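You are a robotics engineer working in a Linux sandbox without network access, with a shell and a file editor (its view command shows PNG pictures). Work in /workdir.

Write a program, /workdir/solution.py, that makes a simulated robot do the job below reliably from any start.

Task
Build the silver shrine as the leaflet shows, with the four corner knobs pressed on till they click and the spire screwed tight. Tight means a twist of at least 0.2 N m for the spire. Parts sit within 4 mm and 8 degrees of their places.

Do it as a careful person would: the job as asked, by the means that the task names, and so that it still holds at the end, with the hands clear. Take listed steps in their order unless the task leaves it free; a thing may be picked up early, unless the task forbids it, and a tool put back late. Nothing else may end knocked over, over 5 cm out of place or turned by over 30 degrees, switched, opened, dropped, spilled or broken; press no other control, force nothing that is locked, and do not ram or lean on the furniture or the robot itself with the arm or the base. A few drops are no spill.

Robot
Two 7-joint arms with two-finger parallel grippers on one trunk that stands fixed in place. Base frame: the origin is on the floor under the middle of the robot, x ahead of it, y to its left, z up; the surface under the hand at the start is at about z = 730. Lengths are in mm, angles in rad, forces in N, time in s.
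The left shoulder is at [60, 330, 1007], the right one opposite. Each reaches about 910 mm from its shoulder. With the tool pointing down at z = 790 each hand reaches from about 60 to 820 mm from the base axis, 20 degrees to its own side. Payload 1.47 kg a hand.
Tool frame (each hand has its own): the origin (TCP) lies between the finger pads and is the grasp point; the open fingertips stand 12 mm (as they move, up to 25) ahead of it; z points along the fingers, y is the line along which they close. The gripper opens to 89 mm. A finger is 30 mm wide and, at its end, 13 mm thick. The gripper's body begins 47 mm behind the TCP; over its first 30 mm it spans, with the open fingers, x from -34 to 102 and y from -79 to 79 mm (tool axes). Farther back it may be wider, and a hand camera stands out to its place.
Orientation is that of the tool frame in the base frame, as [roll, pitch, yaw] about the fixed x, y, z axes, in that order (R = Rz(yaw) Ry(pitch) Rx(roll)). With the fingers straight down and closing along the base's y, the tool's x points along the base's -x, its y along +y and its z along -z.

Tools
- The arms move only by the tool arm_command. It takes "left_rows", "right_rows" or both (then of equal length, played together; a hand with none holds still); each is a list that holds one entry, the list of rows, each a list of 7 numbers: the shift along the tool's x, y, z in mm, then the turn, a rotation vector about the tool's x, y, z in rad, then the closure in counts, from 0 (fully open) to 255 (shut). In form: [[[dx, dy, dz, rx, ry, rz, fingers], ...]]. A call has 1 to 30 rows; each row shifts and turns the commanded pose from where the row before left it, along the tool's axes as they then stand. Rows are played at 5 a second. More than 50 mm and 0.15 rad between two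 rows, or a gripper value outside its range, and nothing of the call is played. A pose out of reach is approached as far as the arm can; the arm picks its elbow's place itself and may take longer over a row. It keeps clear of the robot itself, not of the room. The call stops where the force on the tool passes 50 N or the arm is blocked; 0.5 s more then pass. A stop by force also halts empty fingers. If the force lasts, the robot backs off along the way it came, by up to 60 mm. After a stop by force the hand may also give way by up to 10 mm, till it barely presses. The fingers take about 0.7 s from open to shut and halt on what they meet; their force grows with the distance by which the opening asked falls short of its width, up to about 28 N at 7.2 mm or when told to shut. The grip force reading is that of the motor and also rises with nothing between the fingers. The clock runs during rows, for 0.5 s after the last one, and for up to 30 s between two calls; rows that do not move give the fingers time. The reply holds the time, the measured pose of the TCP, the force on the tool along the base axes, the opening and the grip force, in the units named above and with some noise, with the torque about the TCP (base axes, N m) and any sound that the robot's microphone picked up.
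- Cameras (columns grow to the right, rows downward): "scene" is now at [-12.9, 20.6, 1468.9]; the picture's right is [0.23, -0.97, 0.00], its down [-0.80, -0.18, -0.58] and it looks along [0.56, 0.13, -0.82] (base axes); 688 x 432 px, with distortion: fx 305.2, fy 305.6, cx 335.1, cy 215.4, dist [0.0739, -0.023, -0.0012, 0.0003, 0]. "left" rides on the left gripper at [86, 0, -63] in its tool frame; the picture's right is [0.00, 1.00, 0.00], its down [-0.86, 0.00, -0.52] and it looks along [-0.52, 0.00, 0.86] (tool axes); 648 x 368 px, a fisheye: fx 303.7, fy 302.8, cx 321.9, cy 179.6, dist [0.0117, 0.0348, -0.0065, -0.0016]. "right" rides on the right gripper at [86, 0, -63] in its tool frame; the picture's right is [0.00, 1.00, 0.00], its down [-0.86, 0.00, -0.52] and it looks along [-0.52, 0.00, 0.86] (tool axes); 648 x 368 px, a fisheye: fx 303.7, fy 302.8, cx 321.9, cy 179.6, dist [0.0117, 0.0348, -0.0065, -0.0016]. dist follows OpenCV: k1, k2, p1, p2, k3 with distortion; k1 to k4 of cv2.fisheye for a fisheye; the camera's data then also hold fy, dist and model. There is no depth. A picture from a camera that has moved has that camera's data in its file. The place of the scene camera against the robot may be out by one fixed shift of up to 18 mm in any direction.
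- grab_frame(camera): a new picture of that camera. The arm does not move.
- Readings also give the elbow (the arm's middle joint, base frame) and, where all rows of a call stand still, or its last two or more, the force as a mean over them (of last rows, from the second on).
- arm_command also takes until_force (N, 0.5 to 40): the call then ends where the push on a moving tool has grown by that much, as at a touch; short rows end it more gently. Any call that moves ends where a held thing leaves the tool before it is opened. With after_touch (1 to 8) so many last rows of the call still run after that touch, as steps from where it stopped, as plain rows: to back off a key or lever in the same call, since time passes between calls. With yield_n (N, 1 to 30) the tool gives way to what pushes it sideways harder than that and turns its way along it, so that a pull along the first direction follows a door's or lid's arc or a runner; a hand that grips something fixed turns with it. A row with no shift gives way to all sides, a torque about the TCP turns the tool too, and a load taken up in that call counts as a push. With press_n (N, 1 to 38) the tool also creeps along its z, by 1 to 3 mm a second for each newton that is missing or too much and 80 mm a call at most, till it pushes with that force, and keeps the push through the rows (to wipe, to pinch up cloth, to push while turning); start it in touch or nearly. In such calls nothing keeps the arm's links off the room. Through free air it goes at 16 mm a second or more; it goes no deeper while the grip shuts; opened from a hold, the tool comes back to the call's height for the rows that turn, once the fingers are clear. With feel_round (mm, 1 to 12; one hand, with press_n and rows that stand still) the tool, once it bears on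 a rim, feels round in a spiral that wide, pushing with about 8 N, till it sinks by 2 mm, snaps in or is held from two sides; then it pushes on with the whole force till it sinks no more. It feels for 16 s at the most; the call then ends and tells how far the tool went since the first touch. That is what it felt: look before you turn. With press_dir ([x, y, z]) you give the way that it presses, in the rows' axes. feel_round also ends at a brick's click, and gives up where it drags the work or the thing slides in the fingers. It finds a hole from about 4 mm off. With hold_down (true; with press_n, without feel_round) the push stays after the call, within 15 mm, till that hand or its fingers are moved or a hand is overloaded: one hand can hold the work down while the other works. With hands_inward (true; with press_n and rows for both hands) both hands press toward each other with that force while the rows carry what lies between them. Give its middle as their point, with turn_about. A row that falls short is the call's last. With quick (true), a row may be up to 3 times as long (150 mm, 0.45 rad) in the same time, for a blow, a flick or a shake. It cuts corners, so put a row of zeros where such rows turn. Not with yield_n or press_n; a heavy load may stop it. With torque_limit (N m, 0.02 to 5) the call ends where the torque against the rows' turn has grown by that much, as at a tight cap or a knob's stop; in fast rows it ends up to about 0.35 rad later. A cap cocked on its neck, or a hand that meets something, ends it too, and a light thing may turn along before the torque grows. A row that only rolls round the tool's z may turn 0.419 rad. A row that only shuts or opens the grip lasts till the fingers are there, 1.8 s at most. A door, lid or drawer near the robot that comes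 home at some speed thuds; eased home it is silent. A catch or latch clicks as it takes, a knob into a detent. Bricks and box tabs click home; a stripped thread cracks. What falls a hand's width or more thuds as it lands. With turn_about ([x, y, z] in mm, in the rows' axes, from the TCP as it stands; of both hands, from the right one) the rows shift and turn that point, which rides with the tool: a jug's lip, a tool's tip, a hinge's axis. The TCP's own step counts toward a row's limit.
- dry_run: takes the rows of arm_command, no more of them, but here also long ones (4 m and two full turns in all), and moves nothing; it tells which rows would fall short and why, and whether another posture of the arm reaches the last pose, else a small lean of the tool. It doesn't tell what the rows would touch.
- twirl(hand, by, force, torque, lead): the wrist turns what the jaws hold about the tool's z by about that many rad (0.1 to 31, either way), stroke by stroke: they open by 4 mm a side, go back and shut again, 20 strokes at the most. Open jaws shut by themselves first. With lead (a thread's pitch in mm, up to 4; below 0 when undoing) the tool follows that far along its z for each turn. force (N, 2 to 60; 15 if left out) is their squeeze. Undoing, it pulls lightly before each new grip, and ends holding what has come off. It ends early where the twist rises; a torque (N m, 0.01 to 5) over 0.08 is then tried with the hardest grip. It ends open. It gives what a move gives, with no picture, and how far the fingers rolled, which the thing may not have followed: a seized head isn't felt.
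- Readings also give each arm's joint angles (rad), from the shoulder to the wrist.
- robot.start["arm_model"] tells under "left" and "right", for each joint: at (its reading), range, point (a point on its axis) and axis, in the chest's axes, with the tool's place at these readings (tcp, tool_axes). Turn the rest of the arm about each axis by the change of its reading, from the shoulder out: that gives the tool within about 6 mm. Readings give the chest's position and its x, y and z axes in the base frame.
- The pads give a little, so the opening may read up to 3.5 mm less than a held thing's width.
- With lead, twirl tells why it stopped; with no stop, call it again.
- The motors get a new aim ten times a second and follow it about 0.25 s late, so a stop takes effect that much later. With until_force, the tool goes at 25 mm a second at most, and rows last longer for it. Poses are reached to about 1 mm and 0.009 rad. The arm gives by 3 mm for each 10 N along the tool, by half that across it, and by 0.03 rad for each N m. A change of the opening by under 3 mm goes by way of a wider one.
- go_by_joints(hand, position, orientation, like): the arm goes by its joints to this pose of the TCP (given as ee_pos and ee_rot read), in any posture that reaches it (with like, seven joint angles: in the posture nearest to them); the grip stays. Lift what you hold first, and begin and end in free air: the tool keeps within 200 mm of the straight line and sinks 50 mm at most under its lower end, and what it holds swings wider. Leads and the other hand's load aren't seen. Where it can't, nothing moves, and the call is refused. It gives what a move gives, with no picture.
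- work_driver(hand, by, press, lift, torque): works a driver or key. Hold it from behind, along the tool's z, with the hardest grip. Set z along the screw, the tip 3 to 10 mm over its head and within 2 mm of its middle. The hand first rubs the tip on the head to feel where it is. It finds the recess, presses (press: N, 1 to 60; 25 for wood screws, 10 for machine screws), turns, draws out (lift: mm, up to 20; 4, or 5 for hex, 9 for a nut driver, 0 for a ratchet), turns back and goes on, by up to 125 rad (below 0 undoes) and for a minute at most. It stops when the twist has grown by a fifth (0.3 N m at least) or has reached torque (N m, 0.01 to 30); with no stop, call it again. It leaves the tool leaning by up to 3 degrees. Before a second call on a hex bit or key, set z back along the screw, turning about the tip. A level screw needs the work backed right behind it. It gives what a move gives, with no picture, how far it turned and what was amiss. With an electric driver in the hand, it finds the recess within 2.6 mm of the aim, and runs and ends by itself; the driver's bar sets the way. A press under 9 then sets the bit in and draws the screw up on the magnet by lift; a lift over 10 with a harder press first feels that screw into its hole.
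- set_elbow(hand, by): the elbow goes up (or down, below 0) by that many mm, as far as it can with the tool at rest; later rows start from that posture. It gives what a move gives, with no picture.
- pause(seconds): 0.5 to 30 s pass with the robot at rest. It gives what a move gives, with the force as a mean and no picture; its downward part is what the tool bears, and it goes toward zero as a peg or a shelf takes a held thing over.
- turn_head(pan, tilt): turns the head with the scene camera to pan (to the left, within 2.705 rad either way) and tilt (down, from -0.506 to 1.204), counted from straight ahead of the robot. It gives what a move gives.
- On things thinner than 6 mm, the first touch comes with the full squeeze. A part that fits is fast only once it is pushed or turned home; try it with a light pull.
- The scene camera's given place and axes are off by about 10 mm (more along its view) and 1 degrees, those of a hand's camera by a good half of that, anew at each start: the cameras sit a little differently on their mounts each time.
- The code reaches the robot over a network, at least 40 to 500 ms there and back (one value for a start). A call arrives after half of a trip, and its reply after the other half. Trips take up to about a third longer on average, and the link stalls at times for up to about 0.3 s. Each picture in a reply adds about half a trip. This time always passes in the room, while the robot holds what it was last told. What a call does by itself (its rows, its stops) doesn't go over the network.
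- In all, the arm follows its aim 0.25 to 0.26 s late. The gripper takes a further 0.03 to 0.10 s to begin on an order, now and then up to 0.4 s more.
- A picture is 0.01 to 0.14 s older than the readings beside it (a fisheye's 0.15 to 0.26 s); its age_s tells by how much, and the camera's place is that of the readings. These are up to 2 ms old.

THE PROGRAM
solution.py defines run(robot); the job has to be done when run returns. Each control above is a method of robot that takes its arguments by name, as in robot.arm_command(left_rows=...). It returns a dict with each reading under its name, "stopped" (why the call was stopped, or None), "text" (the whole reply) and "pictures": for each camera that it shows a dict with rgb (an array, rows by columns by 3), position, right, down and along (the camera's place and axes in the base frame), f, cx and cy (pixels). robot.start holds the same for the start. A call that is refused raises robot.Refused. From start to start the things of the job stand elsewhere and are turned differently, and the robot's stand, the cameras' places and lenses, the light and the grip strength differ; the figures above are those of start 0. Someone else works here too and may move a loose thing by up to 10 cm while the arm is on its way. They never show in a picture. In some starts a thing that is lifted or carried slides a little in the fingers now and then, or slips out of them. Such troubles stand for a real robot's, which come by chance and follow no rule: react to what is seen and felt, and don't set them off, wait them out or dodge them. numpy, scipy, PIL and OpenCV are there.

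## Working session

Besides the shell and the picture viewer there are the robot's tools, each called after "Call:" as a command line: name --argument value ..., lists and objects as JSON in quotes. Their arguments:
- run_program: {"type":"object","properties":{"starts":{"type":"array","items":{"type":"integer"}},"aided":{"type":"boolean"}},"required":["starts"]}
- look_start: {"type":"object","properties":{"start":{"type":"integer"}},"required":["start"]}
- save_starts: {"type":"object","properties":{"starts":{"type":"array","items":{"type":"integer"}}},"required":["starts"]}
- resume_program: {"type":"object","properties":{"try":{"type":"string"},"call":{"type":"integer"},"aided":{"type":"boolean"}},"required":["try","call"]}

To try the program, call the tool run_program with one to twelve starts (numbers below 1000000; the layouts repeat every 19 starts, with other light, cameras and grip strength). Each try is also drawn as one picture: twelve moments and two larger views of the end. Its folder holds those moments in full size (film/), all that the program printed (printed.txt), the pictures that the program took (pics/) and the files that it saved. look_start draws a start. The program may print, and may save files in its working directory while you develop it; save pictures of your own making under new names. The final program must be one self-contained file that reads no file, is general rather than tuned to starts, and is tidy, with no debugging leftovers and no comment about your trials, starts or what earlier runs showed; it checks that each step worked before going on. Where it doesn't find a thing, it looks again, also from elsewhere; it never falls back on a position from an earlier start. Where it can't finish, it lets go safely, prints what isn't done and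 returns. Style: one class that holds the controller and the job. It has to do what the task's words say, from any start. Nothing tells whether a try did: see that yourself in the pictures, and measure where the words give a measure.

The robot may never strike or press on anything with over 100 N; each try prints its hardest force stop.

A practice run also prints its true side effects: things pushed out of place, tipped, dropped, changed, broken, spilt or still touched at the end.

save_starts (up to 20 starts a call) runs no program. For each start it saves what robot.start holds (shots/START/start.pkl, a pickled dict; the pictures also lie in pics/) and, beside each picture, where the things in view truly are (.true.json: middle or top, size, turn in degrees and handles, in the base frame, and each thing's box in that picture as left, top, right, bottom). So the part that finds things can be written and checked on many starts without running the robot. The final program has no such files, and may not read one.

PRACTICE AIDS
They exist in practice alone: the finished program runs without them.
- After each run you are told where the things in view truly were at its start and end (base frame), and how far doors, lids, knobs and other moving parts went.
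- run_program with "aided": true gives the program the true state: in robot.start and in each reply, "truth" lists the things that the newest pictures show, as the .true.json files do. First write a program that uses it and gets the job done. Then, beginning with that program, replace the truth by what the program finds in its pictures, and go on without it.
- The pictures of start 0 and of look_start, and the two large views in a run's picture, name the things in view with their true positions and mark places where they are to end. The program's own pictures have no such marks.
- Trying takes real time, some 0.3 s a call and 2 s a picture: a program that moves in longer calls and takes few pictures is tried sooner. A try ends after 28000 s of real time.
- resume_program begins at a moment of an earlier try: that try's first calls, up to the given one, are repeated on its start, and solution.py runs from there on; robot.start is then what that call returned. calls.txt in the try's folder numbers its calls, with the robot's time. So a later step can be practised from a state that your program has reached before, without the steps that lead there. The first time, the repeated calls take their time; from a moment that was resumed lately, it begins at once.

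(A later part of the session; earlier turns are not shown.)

Call:
run_program --starts '[100,101,102,103,104,105,106,107,108,109,110,111]' --aided true

```text
start 100: the program ran to its end; ended at 831 s after 508 calls; force stops 0; side effects: sh pillar2 is still touched; picture: runs/020_start100/film.png
truly, at the start (base frame, mm): shrine platform middle [452.0, -59.0, 763.0], turned -91.0 degrees; pillar middle [621.0, -215.0, 820.0], turned -91.0 degrees; pillar middle [621.0, -270.0, 820.0], turned -91.0 degrees; pillar middle [620.0, -325.0, 820.0], turned -91.0 degrees; pillar middle [620.0, -380.0, 820.0], turned -91.0 degrees; railing middle [441.0, -244.0, 772.0], turned -91.0 degrees; railing middle [440.0, -354.0, 772.0], turned -91.0 degrees; red arch middle [633.0, -105.0, 802.0], turned -91.0 degrees; lotus seat middle [585.0, 155.0, 768.0], turned -91.0 degrees; velvet cushion middle [589.0, 65.0, 754.0], turned -91.0 degrees; little vase middle [581.0, -7.0, 769.0], turned -91.0 degrees; little vase middle [635.0, -8.0, 769.0], turned -91.0 degrees; canopy middle [431.0, 218.0, 788.0], turned 45.0 degrees; shrine dome middle [640.0, 271.0, 766.0], turned 160.0 degrees; gable middle [521.0, -244.0, 778.0], turned -91.0 degrees; gable middle [520.0, -354.0, 778.0], turned -91.0 degrees
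truly, at the end (base frame, mm): shrine platform middle [452.0, -59.0, 763.0], turned -91.0 degrees; pillar middle [516.0, 16.0, 836.0], turned -90.0 degrees; pillar middle [514.0, -135.0, 836.0], turned 179.0 degrees; pillar middle [412.0, 7.0, 880.0], turned 0.0 degrees; pillar middle [411.0, -133.0, 836.0], turned 0.0 degrees; railing middle [463.0, -133.0, 788.0], turned 179.0 degrees; railing middle [464.0, 16.0, 788.0], turned -1.0 degrees; red arch middle [515.0, -59.0, 818.0], turned -90.0 degrees; lotus seat middle [471.0, -58.0, 788.0], turned 105.0 degrees; velvet cushion middle [472.0, -58.0, 810.0], turned -108.0 degrees; little vase middle [421.0, -94.0, 791.0], turned -60.0 degrees; little vase middle [421.0, -22.0, 791.0], turned -151.0 degrees; canopy middle [431.0, 218.0, 788.0], turned 45.0 degrees; shrine dome middle [640.0, 271.0, 766.0], turned 160.0 degrees; gable middle [521.0, -244.0, 778.0], turned -91.0 degrees; gable middle [520.0, -354.0, 778.0], turned -91.0 degrees
err [0.  0.2 0.1] tilt 0
305 503s   base p47 0.35 [-0.2 -0.2  0. ] yaw 0.0
305 503s   held true err [-0.2 -0.1 -0.3] tilt 0 w 3.9
311 512s   sink True [-0.5 -0.2 -0.4] w 3.9
314 517s PLAN railing left cost 1.0 lean 0.00 spare 18 [ 441. -243.  764.] -> [75.  0.] cpu 69 real 526
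326 540s   inspect p49 True 0.36 [0.25 0.45] moved [0.3 0.2 0. ] tilt 0 true err [ 0.8  0.9 -0. ] tilt 0
341 560s   base p50 0.33 [-0.   0.9  0.2] yaw 0.0
341 560s   held true err [-0.2 -0.5 -0.7] tilt 0 w 4.0
343 565s   sink True [-0.3 -0.2 -0.9] w 4.0
346 570s PLAN pillar right cost 0.4 lean 0.00 spare 18 [ 621. -270.  766.] -> [75. 52.] cpu 73 real 572
358 592s   inspect p52 True 0.29 [0.24 0.34] moved [-0.1 -0.  -0. ] tilt 0 true err [0.1 0.  0.6] tilt 0
374 615s   base p53 0.30 [-0.5 -0.4 -0.3] yaw -0.1
374 615s   held true err [-0.2  0.5  0.5] tilt 1 w 18.6
379 623s   sink True [-0.2 -0.1  0.7] w 18.6
382 628s PLAN pillar right cost 0.2 lean 0.00 spare 18 [ 622. -215.  765.] -> [-75.  52.] cpu 76 real 619
393 644s   inspect p55 True 0.28 [0.36 0.21] moved [-0.3 -0.3 -0. ] tilt 0 true err [ 0.4 -0.2  0.5] tilt 0
407 662s   base p56 0.32 [ 0.3 -0.6 -0.1] yaw 0.2
407 662s   held true err [-0.5  0.1  0.9] tilt 0 w 18.7
409 667s   sink True [ 0.  -0.7  1.1] w 18.7
412 672s PLAN pillar right cost 0.4 lean 0.00 spare 18 [ 620. -380.  766.] -> [ 75. -52.] cpu 79 real 653
423 688s   inspect p58 True 0.27 [0.24 0.30] moved [-0.  -0.1 -0. ] tilt 0 true err [ 0.1 -0.1  0.7] tilt 0
440 710s   base p59 0.30 [ 0.2  0.6 -0.2] yaw -0.2
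440 710s   held true err [-0.2  0.1  0.3] tilt 0 w 18.8
446 719s   sink True [ 0.5 -0.   1.1] w 18.8
449 724s PLAN pillar right cost 0.2 lean 0.00 spare 18 [ 621. -325.  766.] -> [-75. -52.] cpu 82 real 690
460 739s   inspect p61 True 0.24 [0.33 0.17] moved [-0.1 -0.  -0. ] tilt 0 true err [0.5 0.1 0.6] tilt 0
475 759s   base p62 0.28 [-0.3 -7.2  0.2] yaw 0.1
475 759s   held true err [-0.6 -1.1  1. ] tilt 1 w 18.7
481 766s   sink False [-0.1 -0.3 15.7] w 18.7
487 772s   base p63 0.28 [-0.6  0.3  0.1] yaw -0.2
487 772s   held true err [-0.6 -0.7  0.4] tilt 0 w 18.7
494 797s arm_command ]
495 798s   sink False [-0.4  0.4 13.6] w 18.7
501 805s   base p64 0.32 [ 0.7 -0.7  0.1] yaw 0.4
501 805s   held true err [ 0.1  1.5 -0.9] tilt 2 w 18.7
506 828s arm_command ]
507 830s   sink False [ 3.8  2.3 11. ] w 18.7
Trouble: the pillar does not go in
Not done: the pillar does not go in

.
.
.
.
.
.
.
.
.
.
.
.
.
.
.
.
.
.
.
.
.
.
.
.
.
.
.
.
.
.

508 831s END cpu 85 real 820

start 101: the program ran to its end; ended at 1407 s after 736 calls; force stops 0; side effects: sh canopy is still touched; sh knob3 is still touched; picture: runs/020_start101/film.png
truly, at the start (base frame, mm): shrine platform middle [345.0, 122.0, 763.0], turned -91.0 degrees; pillar middle [514.0, -35.0, 820.0], turned -91.0 degrees; pillar middle [513.0, -90.0, 820.0], turned -91.0 degrees; pillar middle [513.0, -145.0, 820.0], turned -91.0 degrees; pillar middle [512.0, -200.0, 820.0], turned -91.0 degrees; railing middle [334.0, -63.0, 772.0], turned -91.0 degrees; railing middle [332.0, -173.0, 772.0], turned -91.0 degrees; red arch middle [525.0, 74.0, 802.0], turned -91.0 degrees; lotus seat middle [478.0, 335.0, 768.0], turned -91.0 degrees; velvet cushion middle [470.0, 76.0, 754.0],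 turned 180.0 degrees; little vase middle [474.0, 173.0, 769.0], turned -91.0 degrees; little vase middle [528.0, 172.0, 769.0], turned -91.0 degrees; canopy middle [303.0, 360.0, 788.0], turned -79.0 degrees; shrine dome middle [550.0, 413.0, 766.0], turned 79.0 degrees; gable middle [414.0, -64.0, 778.0], turned -91.0 degrees; gable middle [412.0, -174.0, 778.0], turned -91.0 degrees
truly, at the end (base frame, mm): shrine platform middle [341.0, 129.0, 763.0], turned -92.0 degrees; pillar middle [302.0, 204.0, 836.0], turned -1.0 degrees; pillar middle [403.0, 52.0, 836.0], turned -1.0 degrees; pillar middle [299.0, 53.0, 836.0], turned -2.0 degrees; railing middle [354.0, 204.0, 788.0], turned -1.0 degrees; railing middle [349.0, 54.0, 788.0], turned -2.0 degrees; red arch middle [404.0, 127.0, 818.0], turned -92.0 degrees; lotus seat middle [361.0, 129.0, 788.0], turned 93.0 degrees; little vase middle [311.0, 166.0, 791.0], turned -151.0 degrees; little vase middle [309.0, 94.0, 791.0], turned -62.0 degrees; canopy middle [353.0, 126.0, 929.0], turned -91.0 degrees; shrine dome middle [550.0, 413.0, 766.0], turned 79.0 degrees; gable middle [414.0, -64.0, 778.0], turned -91.0 degrees; gable middle [412.0, -174.0, 778.0], turned -91.0 degrees; corner knob middle [404.0, 51.0, 913.0], turned -85.0 degrees; corner knob middle [406.0, 201.0, 913.0], turned -150.0 degrees
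s PLAN pillar right cost 0.2 lean 0.00 spare 18 [513. -91. 765.] -> [75. 52.] cpu 89 real 777
485 869s   inspect p62 True 0.25 [0.34 0.16] moved [ 0.2  0.2 -0. ] tilt 0 true err [ 0.4 -0.3  0.4] tilt 0
501 892s   base p63 0.35 [-1.1 -0.1 -0.1] yaw -0.3
501 892s   held true err [0.4 0.3 0.9] tilt 0 w 18.5
507 902s   sink True [0.5 0.6 0.6] w 18.5
510 908s PLAN canopy left cost 0.5 lean 0.00 spare 18 [303. 360. 745.] -> [0. 0.] cpu 93 real 823
533 949s   inspect p68 True 0.30 [0.33 0.28 0.28] moved [1.3 0.4 0.5] tilt 0 true err [1.4 0.4 0.4] tilt 0
547 974s   held true err [ 1.2 -0.6  0.7] tilt 0 w 47.3
554 985s   sink True [0.6 0.8 0.4] w 47.3
557 991s PLAN knob left cost 0.8 lean 0.00 spare 18 [ 252. -310.  730.] -> [-75.  52.] cpu 123 real 910
571 1041s   inspect p71 False 0.23 [0.35 0.36 0.01] moved [0. 0. 0.] tilt 0 
571 1041s PLAN knob left cost 0.8 lean 0.00 spare 18 [ 312. -289.  730.] -> [-75.  52.] cpu 148 real 961
584 1087s   inspect p74 True 0.34 [0.35 0.35 0.32] moved [0.2 0.9 0. ] tilt 0 
597 1106s HEARD thud
597 1106s STOP arm_command stopped in row 5 (left hand): the held thing left the tool; the commanded pose is now the measured one
Trouble: the left hand was stopped on its way: stopped in row 5 (left hand): the held thing left the tool; the commanded pose is now the measured one
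599 1109s PLAN knob right cost 1.7 lean 0.00 spare 18 [447. -58. 745.] -> [-75. -52.] cpu 176 real 1034
615 1166s   inspect p77 True 0.23 [0.39 0.21 0.15] moved [-1.2  0.6  0. ] tilt 0 
628 1185s   base p78 0.22 [-1.1 -0.7 -0.3] yaw -0.2
628 1185s   held  w 18.0
634 1194s HEARD snap
634 1194s   sink True [0.6 0.2 0.9] w 18.0
637 1199s PLAN knob right cost 5.0 lean 0.00 spare 18 [384. -80. 745.] -> [ 75. -52.] cpu 199 real 1127
651 1242s   inspect p81 True 0.29 [0.31 0.29 0.27] moved [-0.8  0.6 -0. ] tilt 0 
666 1264s   base p82 0.16 [ 0.8 -1.3 -0. ] yaw 0.1
666 1264s   held  w 18.0
672 1273s HEARD snap
672 1273s   sink True [ 0.4 -0.1  0.3] w 18.0
703 1328s found knob [474 173 739] t1; knob [ 279 -315  730] t0;
703 1328s PLAN knob left cost 0.9 lean 0.00 spare 18 [ 279. -315.  730.] -> [-75.  52.] cpu 220 real 1225
718 1376s   inspect p91 True 0.13 [0.08 0.13 0.17] moved [1.6 1.2 0. ] tilt 0 
731 1396s   base p92 0.23 [ 0.3  1.2 -0. ] yaw 0.1
731 1396s   held  w 17.8
733 1401s   sink True [ 0.6 -0.4  0.9] w 17.6
Trouble: a knob did not click
Not done: a knob did not click

.
.
.
.
.
.
.
.
.
.
.
.
.
.
.
.
.
.
.
.
.
.
.
.
.
.
.
.
.
.

736 1407s END cpu 223 real 1285

start 102: the program ran to its end; ended at 1089 s after 669 calls; force stops 0; side effects: sh knob3 is still touched; picture: runs/020_start102/film.png
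truly, at the start (base frame, mm): shrine platform middle [501.0, -48.0, 763.0], turned -90.0 degrees; pillar middle [672.0, -203.0, 820.0], turned -90.0 degrees; pillar middle [672.0, -258.0, 820.0], turned -90.0 degrees; pillar middle [672.0, -313.0, 820.0], turned -90.0 degrees; pillar middle [672.0, -368.0, 820.0], turned -90.0 degrees; railing middle [492.0, -233.0, 772.0], turned -90.0 degrees; railing middle [492.0, -343.0, 772.0], turned -90.0 degrees; red arch middle [682.0, -93.0, 802.0], turned -90.0 degrees; lotus seat middle [632.0, 167.0, 768.0], turned -90.0 degrees; velvet cushion middle [637.0, 77.0, 754.0], turned -90.0 degrees; little vase middle [630.0, 5.0, 769.0], turned -90.0 degrees; little vase middle [684.0, 5.0, 769.0], turned -90.0 degrees; canopy middle [464.0, 221.0, 788.0], turned -124.0 degrees; shrine dome middle [619.0, 286.0, 766.0], turned 12.0 degrees; gable middle [572.0, -233.0, 778.0], turned -90.0 degrees; gable middle [572.0, -343.0, 778.0], turned -90.0 degrees
truly, at the end (base frame, mm): shrine platform middle [501.0, -48.0, 763.0], turned -90.0 degrees; pillar middle [460.0, -123.0, 836.0], turned -179.0 degrees; pillar middle [564.0, 27.0, 836.0], turned -90.0 degrees; pillar middle [564.0, -123.0, 836.0], turned -90.0 degrees; pillar middle [460.0, 27.0, 836.0], turned -91.0 degrees; railing middle [512.0, 28.0, 788.0], turned 0.0 degrees; railing middle [512.0, -123.0, 788.0], turned 0.0 degrees; red arch middle [564.0, -47.0, 818.0], turned -90.0 degrees; lotus seat middle [520.0, -48.0, 788.0], turned 107.0 degrees; velvet cushion middle [519.0, -49.0, 810.0], turned -108.0 degrees; little vase middle [470.0, -84.0, 791.0], turned -45.0 degrees; little vase middle [470.0, -12.0, 791.0], turned -119.0 degrees; canopy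 middle [511.0, -48.0, 929.0], turned 90.0 degrees; shrine dome middle [619.0, 286.0, 766.0], turned 12.0 degrees; gable middle [572.0, -233.0, 778.0], turned -90.0 degrees; gable middle [572.0, -343.0, 778.0], turned -90.0 degrees
38 0.23] moved [ 0.4 -0.3 -0. ] tilt 0 true err [0.3 0.2 0.5] tilt 0
478 759s   base p62 0.30 [-0.6 -0.4 -0.2] yaw 0.3
478 759s   held true err [ 0.5  0.  -0.1] tilt 1 w 18.5
484 768s   sink True [ 0.5 -0.6  0.3] w 18.5
487 773s PLAN canopy left cost 0.4 lean 0.00 spare 18 [464. 221. 746.] -> [0. 0.] cpu 87 real 754
510 815s   inspect p67 True 0.28 [0.37 0.30 0.18] moved [-0.3  0.5  0.3] tilt 0 true err [-0.3  0.7  0.8] tilt 0
521 834s   held true err [ 0.2 -0.3  1. ] tilt 0 w 47.1
528 844s   sink True [-0.2  0.1  0.8] w 47.1
531 850s PLAN knob right cost 1.1 lean 0.00 spare 18 [ 384. -325.  746.] -> [-75. -52.] cpu 106 real 823
546 892s   inspect p70 True 0.28 [0.23 0.33 0.30] moved [ 0.5  1.  -1.3] tilt 5 
563 914s   base p71 0.33 [ 0.4 -0.3  0. ] yaw 0.0
563 914s   held  w 18.0
569 922s HEARD snap
569 922s   sink True [ 0.6  0.3 -0.3] w 18.0
572 927s PLAN knob right cost 1.0 lean 0.00 spare 18 [ 371. -374.  746.] -> [ 75. -52.] cpu 119 real 890
586 958s   inspect p74 True 0.32 [0.38 0.30 0.28] moved [-0.   0.1 -0. ] tilt 0 
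602 979s   base p75 0.27 [-0.1  0.2 -0.4] yaw -0.0
602 979s   held  w 17.7
605 984s HEARD snap
605 984s   sink True [-0.   0.4  2.2] w 17.7
608 990s PLAN knob right cost 1.4 lean 0.00 spare 18 [ 691. -441.  730.] -> [75. 52.] cpu 129 real 951
621 1016s   inspect p78 True 0.21 [0.22 0.22 0.19] moved [-0.8 -0.6  0. ] tilt 0 
638 1038s   base p79 0.26 [-0.9 -0.1 -0.2] yaw -0.0
638 1038s   held  w 18.1
644 1045s   sink False [0.4 0.6 7.7] w 18.1
648 1050s   base p80 0.25 [ 0.1 -0.  -0.1] yaw -0.1
648 1050s   held  w 18.1
655 1066s STOP arm_command stopped in row 2 (right hand): it sank and bears again, or is held from two sides; the commanded pose is now the measured one
655 1066s arm_command ; stopped in row 2 (right hand): it sank and bears again, or is held from two sides; the commanded pose is now the measured one
656 1067s   sink False [2.7 3.1 7.2] w 18.1
660 1071s   base p81 0.26 [ 0.5 -0.6 -0.2] yaw 0.2
660 1071s   held  w 18.1
667 1085s STOP arm_command stopped in row 2 (right hand): it sank and bears again, or is held from two sides; the commanded pose is now the measured one
667 1085s arm_command ; stopped in row 2 (right hand): it sank and bears again, or is held from two sides; the commanded pose is now the measured one
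668 1087s   sink False [-1.   2.6  7.4] w 18.1
Trouble: the knob does not go in
Not done: the knob does not go in

.
.
.
.
.
.
.
.
.
.
.
.
.
.
.
.
.
.
.
.
.
.
.
.
.
.
.
.
.
.

669 1089s END cpu 133 real 1076

start 103: the program ran to its end; ended at 825 s after 519 calls; force stops 0; side effects: sh pillar2 is still touched; picture: runs/020_start103/film.png
truly, at the start (base frame, mm): shrine platform middle [501.0, 52.0, 763.0], turned -90.0 degrees; pillar middle [672.0, -103.0, 820.0], turned -90.0 degrees; pillar middle [672.0, -158.0, 820.0], turned -90.0 degrees; pillar middle [672.0, -213.0, 820.0], turned -90.0 degrees; pillar middle [672.0, -268.0, 820.0], turned -90.0 degrees; railing middle [492.0, -133.0, 772.0], turned -90.0 degrees; railing middle [492.0, -243.0, 772.0], turned -90.0 degrees; red arch middle [682.0, 7.0, 802.0], turned -90.0 degrees; lotus seat middle [632.0, 267.0, 768.0], turned -90.0 degrees; velvet cushion middle [711.0, 289.0, 754.0], turned 150.0 degrees; little vase middle [630.0, 104.0, 769.0], turned -90.0 degrees; little vase middle [684.0, 104.0, 769.0], turned -90.0 degrees; canopy middle [484.0, 278.0, 788.0], turned -176.0 degrees; shrine dome middle [579.0, 418.0, 766.0], turned 113.0 degrees; gable middle [572.0, -133.0, 778.0], turned -90.0 degrees; gable middle [572.0, -243.0, 778.0], turned -90.0 degrees
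truly, at the end (base frame, mm): shrine platform middle [494.0, 54.0, 763.0], turned -93.0 degrees; pillar middle [553.0, -24.0, 836.0], turned 177.0 degrees; pillar middle [560.0, 126.0, 836.0], turned -93.0 degrees; pillar middle [455.0, 122.0, 882.0], turned -93.0 degrees; pillar middle [672.0, -268.0, 820.0], turned -90.0 degrees; railing middle [509.0, 128.0, 788.0], turned -3.0 degrees; railing middle [501.0, -21.0, 788.0], turned -3.0 degrees; red arch middle [557.0, 51.0, 818.0], turned -92.0 degrees; lotus seat middle [513.0, 53.0, 788.0], turned 88.0 degrees; velvet cushion middle [513.0, 54.0, 810.0], turned 137.0 degrees; little vase middle [465.0, 91.0, 791.0], turned -167.0 degrees; little vase middle [461.0, 20.0, 791.0], turned 162.0 degrees; canopy middle [484.0, 278.0, 788.0], turned -176.0 degrees; shrine dome middle [579.0, 418.0, 766.0], turned 113.0 degrees; gable middle [572.0, -133.0, 778.0], turned -90.0 degrees; gable middle [572.0, -243.0, 778.0], turned -90.0 degrees
ld true err [ 0.1 -0.2 -0.9] tilt 0 w 3.7
341 540s   sink True [ 0.7  0.1 -1.5] w 3.7
344 546s PLAN railing right cost 1.0 lean 0.00 spare 18 [ 491. -133.  764.] -> [-75.   0.] cpu 69 real 588
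355 562s   inspect p51 True 0.32 [0.11 0.46] moved [ 1.1 -0.2  0. ] tilt 0 true err [ 0.1  0.2 -0.5] tilt 0
371 583s   base p52 0.31 [ 0.7  0.1 -0.3] yaw -0.2
371 583s   held true err [-0.5 -0.2 -0.5] tilt 0 w 4.1
374 588s   sink False [ 0.4  0.2 10.3] w 4.1
378 592s   base p53 0.32 [-0.4 -0.3 -0.2] yaw -0.0
378 592s   held true err [-0.6 -0.4 -0.9] tilt 0 w 4.1
385 603s STOP arm_command stopped in row 2 (right hand): it sank and bears again, or is held from two sides; the commanded pose is now the measured one
385 603s arm_command ; stopped in row 2 (right hand): it sank and bears again, or is held from two sides; the commanded pose is now the measured one
385 603s   sink True [ 0.2 -0.8 -1.6] w 4.1
388 608s PLAN pillar right cost 0.4 lean 0.00 spare 18 [ 671. -103.  765.] -> [75. 52.] cpu 72 real 650
398 625s   inspect p55 True 0.28 [0.25 0.31] moved [ 1.  -0.3 -0. ] tilt 0 true err [-0.   0.1 -0. ] tilt 0
414 647s   base p56 0.30 [-0.6  0.1 -0.2] yaw 0.0
414 647s   held true err [-0.1 -0.3  0.4] tilt 0 w 18.7
420 656s   sink True [ 0.5 -1.7 -0.1] w 18.7
423 661s PLAN pillar right cost 0.4 lean 0.00 spare 18 [ 671. -158.  765.] -> [-75.  52.] cpu 76 real 697
434 676s   inspect p58 True 0.27 [0.21 0.32] moved [ 1.1 -0.2  0. ] tilt 0 true err [0.1 0.2 0. ] tilt 0
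450 698s   base p59 0.21 [ 0.2 -0.  -0.1] yaw -0.0
450 698s   held true err [ 0.8  0.2 -0. ] tilt 1 w 18.7
454 705s   sink True [ 0.8  0.9 -0.1] w 18.7
457 711s PLAN pillar right cost 0.4 lean 0.00 spare 18 [ 671. -213.  765.] -> [-75. -52.] cpu 79 real 739
468 727s   inspect p61 True 0.27 [0.22 0.31] moved [ 0.9 -0.4 -0. ] tilt 0 true err [-0.1  0.1  0. ] tilt 0
484 748s   base p62 0.25 [-0.7 -6.4  0.1] yaw 0.1
484 748s   held true err [-0.7 -0.3 -0.1] tilt 0 w 18.9
490 755s   sink False [-0.1 -0.2 14.1] w 18.9
496 762s   base p63 0.24 [-0.1  0.3  0.1] yaw -0.2
496 762s   held true err [-0.7  0.1 -0.3] tilt 0 w 18.9
503 786s arm_command 
504 788s   sink False [ 0.1 -0.3 11.7] w 18.9
510 796s   base p64 0.19 [0.2 0.3 0.2] yaw 0.2
510 796s   held true err [-0.5  2.  -2.7] tilt 2 w 18.9
517 821s arm_command 
518 823s   sink False [0.6 0.3 8.9] w 18.9
Trouble: the pillar does not go in
Not done: the pillar does not go in

.
.
.
.
.
.
.
.
.
.
.
.
.
.
.
.
.
.
.
.
.
.
.
.
.
.
.
.
.
.

519 825s END cpu 82 real 866

start 104: the program ran to its end; ended at 841 s after 520 calls; force stops 0; side effects: sh pillar2 is still touched; picture: runs/020_start104/film.png
truly, at the start (base frame, mm): shrine platform middle [401.0, 92.0, 763.0], turned -90.0 degrees; pillar middle [573.0, -62.0, 820.0], turned -90.0 degrees; pillar middle [573.0, -117.0, 820.0], turned -90.0 degrees; pillar middle [573.0, -172.0, 820.0], turned -90.0 degrees; pillar middle [574.0, -227.0, 820.0], turned -90.0 degrees; railing middle [393.0, -93.0, 772.0], turned -90.0 degrees; railing middle [394.0, -203.0, 772.0], turned -90.0 degrees; red arch middle [582.0, 48.0, 802.0], turned -90.0 degrees; lotus seat middle [530.0, 308.0, 768.0], turned -90.0 degrees; velvet cushion middle [536.0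, 37.0, 754.0], turned 138.0 degrees; little vase middle [529.0, 145.0, 769.0], turned -90.0 degrees; little vase middle [583.0, 146.0, 769.0], turned -90.0 degrees; canopy middle [390.0, 332.0, 788.0], turned -90.0 degrees; shrine dome middle [586.0, 478.0, 760.0], turned -32.0 degrees; gable middle [473.0, -93.0, 778.0], turned -90.0 degrees; gable middle [474.0, -203.0, 778.0], turned -90.0 degrees
truly, at the end (base frame, mm): shrine platform middle [396.0, 96.0, 763.0], turned -90.0 degrees; pillar middle [459.0, 171.0, 836.0], turned 0.0 degrees; pillar middle [458.0, 21.0, 836.0], turned 0.0 degrees; pillar middle [354.0, 162.0, 881.0], turned -90.0 degrees; pillar middle [574.0, -227.0, 820.0], turned -90.0 degrees; railing middle [407.0, 171.0, 788.0], turned 0.0 degrees; railing middle [406.0, 22.0, 788.0], turned 0.0 degrees; red arch middle [459.0, 96.0, 818.0], turned -90.0 degrees; lotus seat middle [415.0, 97.0, 788.0], turned 97.0 degrees; velvet cushion middle [415.0, 97.0, 810.0], turned 120.0 degrees; little vase middle [365.0, 61.0, 791.0], turned -45.0 degrees; little vase middle [365.0, 132.0, 791.0], turned -139.0 degrees; canopy middle [390.0, 332.0, 788.0], turned -90.0 degrees; shrine dome middle [586.0, 478.0, 760.0], turned -32.0 degrees; gable middle [473.0, -93.0, 778.0], turned -90.0 degrees; gable middle [474.0, -203.0, 778.0], turned -90.0 degrees
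. ] tilt 0 true err [0.5 0.1 0.8] tilt 0
307 505s   base p47 0.24 [-0.9  0.9 -0.1] yaw -0.1
307 505s   held true err [0.2 0.6 0. ] tilt 0 w 21.0
311 511s   sink True [ 0.6  0.1 -0. ] w 21.0
314 516s PLAN railing right cost 0.6 lean 0.00 spare 18 [393. -94. 765.] -> [-75.   0.] cpu 68 real 588
324 530s   inspect p49 True 0.37 [0.23 0.44] moved [0.2 0.7 0. ] tilt 0 true err [-0.2 -0.2  0.1] tilt 0
342 552s   base p50 0.31 [-0.8 -0.1  0.6] yaw 0.2
342 552s   held true err [ 0.4  0.2 -0. ] tilt 0 w 4.0
348 561s   sink True [-1.3  0.4 -1.4] w 4.0
351 566s PLAN railing right cost 0.7 lean 0.00 spare 18 [ 393. -204.  765.] -> [75.  0.] cpu 71 real 631
362 582s   inspect p52 True 0.39 [0.19 0.48] moved [0.6 0.6 0. ] tilt 0 true err [-0.1 -0.3  0.3] tilt 0
378 602s   base p53 0.24 [0.6 0.2 0. ] yaw 0.1
378 602s   held true err [-0.2 -0.2 -0.3] tilt 0 w 3.9
382 609s   sink True [ 0.3  0.5 -0.7] w 3.9
385 614s PLAN pillar left cost 0.3 lean 0.00 spare 18 [572. -63. 766.] -> [-75.  52.] cpu 75 real 672
397 636s   inspect p55 True 0.30 [0.22 0.36] moved [ 0.7 -0.2 -0. ] tilt 0 true err [ 0.1 -1.   0.7] tilt 0
414 658s   base p56 0.26 [ 0.8 -1.  -0.2] yaw -0.2
414 658s   held true err [1.2 0.4 0.6] tilt 0 w 18.8
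420 667s   sink True [ 0.2 -0.3  0.6] w 18.8
423 672s PLAN pillar left cost 0.3 lean 0.00 spare 18 [ 573. -118.  766.] -> [75. 52.] cpu 79 real 718
434 688s   inspect p58 True 0.28 [0.19 0.36] moved [ 0.9 -0.5 -0. ] tilt 0 true err [ 0.6 -1.3  0.8] tilt 0
450 709s   base p59 0.25 [-0.3  0.  -0.3] yaw -0.0
450 709s   held true err [ 1.6 -0.5  0.7] tilt 0 w 19.0
456 718s   sink True [ 0.7 -1.5  0.2] w 19.0
459 723s PLAN pillar right cost 0.4 lean 0.00 spare 18 [ 573. -173.  766.] -> [-75. -52.] cpu 82 real 760
471 745s   inspect p61 True 0.24 [0.19 0.29] moved [ 0.5  0.6 -0. ] tilt 0 true err [ 0.5 -0.2  0.9] tilt 0
488 769s   base p62 0.22 [-0.5 -6.6  0.2] yaw -0.0
488 769s   held true err [-0.3 -0.3  1.2] tilt 1 w 18.6
491 774s   sink False [ 1.5 -1.  16.9] w 18.6
497 780s   base p63 0.18 [0.1 0.9 0.1] yaw 0.1
497 780s   held true err [ 0.1 -0.6  2.9] tilt 1 w 18.6
504 804s arm_command 
505 805s   sink False [ 0.3  0.9 13.6] w 18.6
511 813s   base p64 0.25 [ 0.  -0.1  0.1] yaw 0.1
511 813s   held true err [-0.2  1.  -0.3] tilt 1 w 18.6
518 838s arm_command 
519 839s   sink False [ 2.1  0.4 10.2] w 18.6
Trouble: the pillar does not go in
Not done: the pillar does not go in

.
.
.
.
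.
.
.
.
.
.
.
.
.
.
.
.
.
.
.
.
.
.
.
.
.
.
.
.
.
.

520 841s END cpu 85 real 887

start 105: the program ran to its end; ended at 684 s after 408 calls; force stops 0; side effects: sh pillar2 is still touched; picture: runs/020_start105/film.png
truly, at the start (base frame, mm): shrine platform middle [377.0, 91.0, 763.0], turned 174.0 degrees; pillar middle [572.0, -53.0, 820.0], turned -90.0 degrees; pillar middle [572.0, -108.0, 820.0], turned -90.0 degrees; pillar middle [572.0, -163.0, 820.0], turned -90.0 degrees; pillar middle [572.0, -218.0, 820.0], turned -90.0 degrees; railing middle [392.0, -83.0, 772.0], turned -90.0 degrees; railing middle [392.0, -193.0, 772.0], turned -90.0 degrees; red arch middle [582.0, 57.0, 802.0], turned -90.0 degrees; lotus seat middle [532.0, 317.0, 768.0], turned -90.0 degrees; velvet cushion middle [655.0, 368.0, 747.0], turned 70.0 degrees; little vase middle [530.0, 154.0, 769.0], turned -90.0 degrees; little vase middle [584.0, 154.0, 769.0], turned -90.0 degrees; canopy middle [392.0, 342.0, 788.0], turned -90.0 degrees; shrine dome middle [525.0, 242.0, 766.0], turned -97.0 degrees; gable middle [472.0, -83.0, 778.0], turned -90.0 degrees; gable middle [472.0, -193.0, 778.0], turned -90.0 degrees
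truly, at the end (base frame, mm): shrine platform middle [377.0, 91.0, 763.0], turned 174.0 degrees; pillar middle [445.0, 20.0, 836.0], turned -96.0 degrees; pillar middle [456.0, 124.0, 836.0], turned -6.0 degrees; pillar middle [306.0, 132.0, 875.0], turned -96.0 degrees; pillar middle [572.0, -218.0, 820.0], turned -90.0 degrees; railing middle [392.0, -83.0, 772.0], turned -90.0 degrees; railing middle [301.0, 88.0, 788.0], turned -96.0 degrees; red arch middle [370.0, 28.0, 818.0], turned 173.0 degrees; lotus seat middle [400.0, 103.0, 800.0], turned -62.0 degrees; velvet cushion middle [394.0, 50.0, 790.0], turned 96.0 degrees; little vase middle [530.0, 154.0, 769.0], turned -90.0 degrees; little vase middle [345.0, 125.0, 791.0], turned -112.0 degrees; canopy middle [392.0, 342.0, 788.0], turned -90.0 degrees; shrine dome middle [525.0, 242.0, 766.0], turned -97.0 degrees; gable middle [472.0, -83.0, 778.0], turned -90.0 degrees; gable middle [472.0, -193.0, 778.0], turned -90.0 degrees
sured one
Trouble: the left hand was stopped on its way: stopped (left hand): the held thing left the tool; the commanded pose is now the measured one
224 390s SKIP again
224 390s PLAN vase left cost 0.0 lean 0.00 spare 18 [584. 155. 759.] -> [ 36. -42.] cpu 84 real 487
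234 418s   inspect p44 True 0.33 [0.30 0.35] moved [-0.5 -0.9  0. ] tilt 0 true err [-0.3 -1.1  0.7] tilt 0
249 437s   base p45 0.17 [-0.5 -0.7  0.1] yaw 0.0
249 437s   held true err [ 0.4  0.1 -0. ] tilt 0 w 21.3
255 445s   sink True [ 0.2 -0.4 -0.4] w 21.3
258 450s SKIP no way for vase
258 450s PLAN railing right cost 0.3 lean 0.00 spare 18 [ 392. -193.  764.] -> [75.  0.] cpu 95 real 544
270 481s   inspect p47 True 0.47 [0.20 0.60] moved [-0. -0.  0.] tilt 0 true err [ 0.  -0.1 -0.1] tilt 0
286 502s   base p48 0.25 [-0.  -1.8  0.5] yaw 0.1
286 502s   held true err [-0.7  0.6 -0.3] tilt 0 w 4.2
292 511s   sink True [ 2.3  0.1 -1.1] w 4.2
295 516s SKIP no way for railing
295 516s PLAN pillar left cost 0.2 lean 0.00 spare 18 [ 572. -108.  765.] -> [-75. -52.] cpu 100 real 600
307 540s   inspect p50 True 0.33 [0.26 0.39] moved [-0.4 -0.5 -0. ] tilt 0 true err [-0.3 -0.6  0.3] tilt 0
321 561s   base p51 0.25 [-0.1  1.7 -0.3] yaw -0.1
321 561s   held true err [ 0.7 -0.1 -0.2] tilt 0 w 18.8
327 569s   sink True [ 0.  -0.7  0.2] w 18.8
330 574s PLAN pillar left cost 0.2 lean 0.00 spare 18 [572. -53. 765.] -> [-75.  52.] cpu 104 real 650
341 590s   inspect p53 True 0.29 [0.39 0.19] moved [-0.2 -0.7 -0. ] tilt 0 true err [-0.2 -0.8  0.3] tilt 0
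355 609s   base p54 0.25 [-0.1 -0.1 -0.3] yaw -0.0
355 609s   held true err [-0.7 -0.6  0.3] tilt 1 w 18.9
361 617s   sink True [0.2 0.7 0.5] w 18.9
364 622s PLAN pillar right cost 0.3 lean 0.00 spare 18 [ 572. -163.  765.] -> [ 75. -52.] cpu 107 real 691
376 644s   inspect p56 True 0.32 [0.26 0.37] moved [-0.1  0.1 -0. ] tilt 0 true err [-0.1 -0.   0.4] tilt 0
392 666s   base p57 0.21 [-0.1 -5.7  0.1] yaw 0.3
392 666s   held true err [-0.4  0.2  0.2] tilt 0 w 19.0
393 668s   sink False [ 3.2 -0.2 29. ] w 19.0
399 673s   base p58 0.18 [0.2 0.4 0. ] yaw 0.2
399 673s   held true err [0.5 0.4 0.2] tilt 1 w 19.0
400 675s   sink False [ 1.2  0.4 29.3] w 19.0
406 680s   base p59 0.20 [0.2 0.1 0. ] yaw 0.0
406 680s   held true err [0.8 0.3 0.3] tilt 1 w 19.0
407 682s   sink False [ 0.   0.2 29. ] w 19.0
Trouble: the pillar does not go in
Not done: the pillar does not go in

.
.
.
.
.
.
.
.
.
.
.
.
.
.
.
.
.
.
.
.
.
.
.
.
.
.
.
.
.
.

408 684s END cpu 110 real 747

start 106: the program ran to its end; ended at 722 s after 399 calls; force stops 0; side effects: sh pillar0 is still touched; picture: runs/020_start106/film.png
truly, at the start (base frame, mm): shrine platform middle [419.0, 7.0, 763.0], turned -114.0 degrees; pillar middle [617.0, -150.0, 820.0], turned -90.0 degrees; pillar middle [617.0, -205.0, 820.0], turned -90.0 degrees; pillar middle [617.0, -260.0, 820.0], turned -90.0 degrees; pillar middle [617.0, -315.0, 820.0], turned -90.0 degrees; railing middle [437.0, -179.0, 772.0], turned -90.0 degrees; railing middle [437.0, -289.0, 772.0], turned -90.0 degrees; red arch middle [628.0, -40.0, 802.0], turned -90.0 degrees; lotus seat middle [579.0, 220.0, 768.0], turned -90.0 degrees; velvet cushion middle [678.0, 260.0, 754.0], turned 166.0 degrees; little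 vase middle [576.0, 57.0, 769.0], turned -90.0 degrees; little vase middle [630.0, 57.0, 769.0], turned -90.0 degrees; canopy middle [439.0, 246.0, 788.0], turned -90.0 degrees; shrine dome middle [612.0, 369.0, 766.0], turned -15.0 degrees; gable middle [517.0, -180.0, 778.0], turned -90.0 degrees; gable middle [517.0, -290.0, 778.0], turned -90.0 degrees
truly, at the end (base frame, mm): shrine platform middle [419.0, 7.0, 763.0], turned -114.0 degrees; pillar middle [506.0, 52.0, 875.0], turned -114.0 degrees; pillar middle [617.0, -205.0, 820.0], turned -90.0 degrees; pillar middle [617.0, -260.0, 820.0], turned -90.0 degrees; pillar middle [617.0, -315.0, 820.0], turned -90.0 degrees; railing middle [399.0, -66.0, 788.0], turned -23.0 degrees; railing middle [459.0, 72.0, 788.0], turned -24.0 degrees; red arch middle [477.0, -18.0, 818.0], turned -114.0 degrees; lotus seat middle [437.0, 0.0, 788.0], turned 95.0 degrees; velvet cushion middle [437.0, -1.0, 810.0], turned 125.0 degrees; little vase middle [376.0, -14.0, 791.0], turned -84.0 degrees; little vase middle [405.0, 52.0, 791.0], turned -143.0 degrees; canopy middle [439.0, 246.0, 788.0], turned -90.0 degrees; shrine dome middle [612.0, 369.0, 766.0], turned -15.0 degrees; gable middle [517.0, -180.0, 778.0], turned -90.0 degrees; gable middle [517.0, -290.0, 778.0], turned -90.0 degrees
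in, or is held from two sides; the commanded pose is now the measured one
177 347s   sink True [0.8 0.3 0.6] w 55.5
180 352s PLAN cushion left cost 0.3 lean 0.00 spare 18 [678. 260. 746.] -> [0. 8.] cpu 58 real 391
195 376s   inspect p38 True 0.62 [0.68 0.62 0.57] moved [0.6 0.4 0. ] tilt 0 true err [1.  0.  1.2] tilt 0
210 399s   base p39 0.25 [ 0.1 -0.6 -0.5] yaw -0.0
210 399s   held true err [0.7 0.1 1.8] tilt 0 w 44.9
216 408s   sink True [-0.4  0.2  1.7] w 44.9
219 413s PLAN vase right cost 0.1 lean 0.00 spare 18 [576.  57. 759.] -> [ 36. -42.] cpu 65 real 444
231 441s   inspect p41 True 0.35 [0.40 0.30] moved [ 0.5 -0.2 -0. ] tilt 0 true err [0.6 0.1 0.8] tilt 0
247 464s   base p42 0.32 [-0.4  0.2  0.1] yaw 0.1
247 464s   held true err [ 0.3 -0.1  0.4] tilt 0 w 21.1
253 474s   sink True [-0.1 -0.1 -0. ] w 21.1
256 479s PLAN vase left cost 0.2 lean 0.00 spare 18 [630.  57. 759.] -> [-36. -42.] cpu 69 real 488
268 508s   inspect p44 True 0.47 [0.48 0.45] moved [ 1.4 -0.3 -0. ] tilt 0 true err [ 1.4 -0.3  0.9] tilt 0
285 533s   base p45 0.21 [ 0.2 -0.  -0.4] yaw 0.1
285 533s   held true err [-0.3 -0.4 -1.1] tilt 0 w 21.3
291 543s   sink True [ 0.8 -0.  -0.8] w 21.3
294 548s PLAN railing right cost 0.7 lean 0.00 spare 18 [ 436. -290.  765.] -> [-75.   0.] cpu 72 real 535
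306 572s   inspect p47 True 0.44 [0.17 0.57] moved [0.3 0.1 0. ] tilt 0 true err [-0.2 -1.   0.5] tilt 0
322 596s   base p48 0.36 [-0.3  0.3  0.6] yaw -0.1
322 596s   held true err [ 0.8 -0.8  0.2] tilt 0 w 3.9
326 604s   sink True [-0.3  0.2 -0.6] w 3.9
329 610s PLAN railing right cost 1.0 lean 0.00 spare 18 [ 437. -180.  765.] -> [75.  0.] cpu 74 real 582
340 628s   inspect p50 True 0.40 [0.21 0.51] moved [0.2 0.  0. ] tilt 0 true err [ 0.2 -1.1  0.3] tilt 0
353 647s   base p51 0.33 [-0.2  0.4 -0.1] yaw 0.0
353 647s   held true err [ 0.8 -0.2  0.6] tilt 0 w 3.7
359 656s   sink False [-0.6  0.3 10.3] w 3.7
363 660s   base p52 0.34 [-0.1 -0.2 -0.1] yaw -0.0
363 660s   held true err [ 0.9 -0.4  0.2] tilt 0 w 3.7
369 670s   sink True [-0.5  0.3 -0.6] w 3.7
372 676s PLAN pillar right cost 0.3 lean 0.00 spare 18 [ 617. -151.  766.] -> [-75.  52.] cpu 78 real 633
382 695s   inspect p54 True 0.31 [0.23 0.38] moved [ 0.4  0.1 -0. ] tilt 0 true err [ 0.4 -0.7  0.8] tilt 0
399 722s   base p55 0.11 [-3.  -2.1  0. ] yaw -1.9
Trouble: the platform is not where it was
Not done: the platform is not where it was

.
.
.
.
.
.
.
.
.
.
.
.
.
.
.
.
.
.
.
.
.
.
.
.
.
.
.
.
.
.

399 722s END cpu 80 real 663

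start 107: the program ran to its end; ended at 788 s after 502 calls; force stops 0; side effects: sh pillar2 is still touched; picture: runs/020_start107/film.png
truly, at the start (base frame, mm): shrine platform middle [448.0, -13.0, 763.0], turned -91.0 degrees; pillar middle [616.0, -171.0, 820.0], turned -91.0 degrees; pillar middle [615.0, -226.0, 820.0], turned -91.0 degrees; pillar middle [615.0, -281.0, 820.0], turned -91.0 degrees; pillar middle [614.0, -336.0, 820.0], turned -91.0 degrees; railing middle [436.0, -198.0, 772.0], turned -91.0 degrees; railing middle [434.0, -308.0, 772.0], turned -91.0 degrees; red arch middle [628.0, -61.0, 802.0], turned -91.0 degrees; lotus seat middle [582.0, 200.0, 768.0], turned -91.0 degrees; velvet cushion middle [586.0, 110.0, 754.0], turned -91.0 degrees; little vase middle [577.0, 37.0, 769.0], turned -91.0 degrees; little vase middle [631.0, 36.0, 769.0], turned -91.0 degrees; canopy middle [399.0, 226.0, 788.0], turned -89.0 degrees; shrine dome middle [606.0, 321.0, 766.0], turned -15.0 degrees; gable middle [516.0, -199.0, 778.0], turned -91.0 degrees; gable middle [514.0, -309.0, 778.0], turned -91.0 degrees
truly, at the end (base frame, mm): shrine platform middle [448.0, -13.0, 763.0], turned -91.0 degrees; pillar middle [406.0, -87.0, 836.0], turned -91.0 degrees; pillar middle [509.0, -89.0, 836.0], turned 179.0 degrees; pillar middle [406.0, 52.0, 884.0], turned -91.0 degrees; pillar middle [614.0, -336.0, 820.0], turned -91.0 degrees; railing middle [457.0, -88.0, 788.0], turned 179.0 degrees; railing middle [460.0, 62.0, 788.0], turned -1.0 degrees; red arch middle [511.0, -14.0, 818.0], turned -91.0 degrees; lotus seat middle [467.0, -14.0, 788.0], turned 104.0 degrees; velvet cushion middle [467.0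, -14.0, 810.0], turned -122.0 degrees; little vase middle [416.0, -49.0, 791.0], turned -61.0 degrees; little vase middle [418.0, 23.0, 791.0], turned -120.0 degrees; canopy middle [399.0, 226.0, 788.0], turned -89.0 degrees; shrine dome middle [606.0, 321.0, 766.0], turned -15.0 degrees; gable middle [516.0, -199.0, 778.0], turned -91.0 degrees; gable middle [514.0, -309.0, 778.0], turned -91.0 degrees
nd ]; stopped in row 2 (right hand): it sank and bears again, or is held from two sides; the commanded pose is now the measured one
300 477s   sink True [-0.6 -0.7  0.4] w 21.2
303 481s PLAN railing right cost 0.8 lean 0.00 spare 18 [ 434. -308.  764.] -> [-75.   0.] cpu 70 real 501
313 495s   inspect p47 True 0.33 [0.20 0.42] moved [ 0.1 -0.2  0. ] tilt 0 true err [ 0.1 -0.  -0.1] tilt 0
329 515s   base p48 0.34 [-0.9 -0.4  0.1] yaw 0.1
329 515s   held true err [-0.   0.1 -0.9] tilt 0 w 4.0
335 524s   sink True [-0.6 -0.  -1. ] w 4.0
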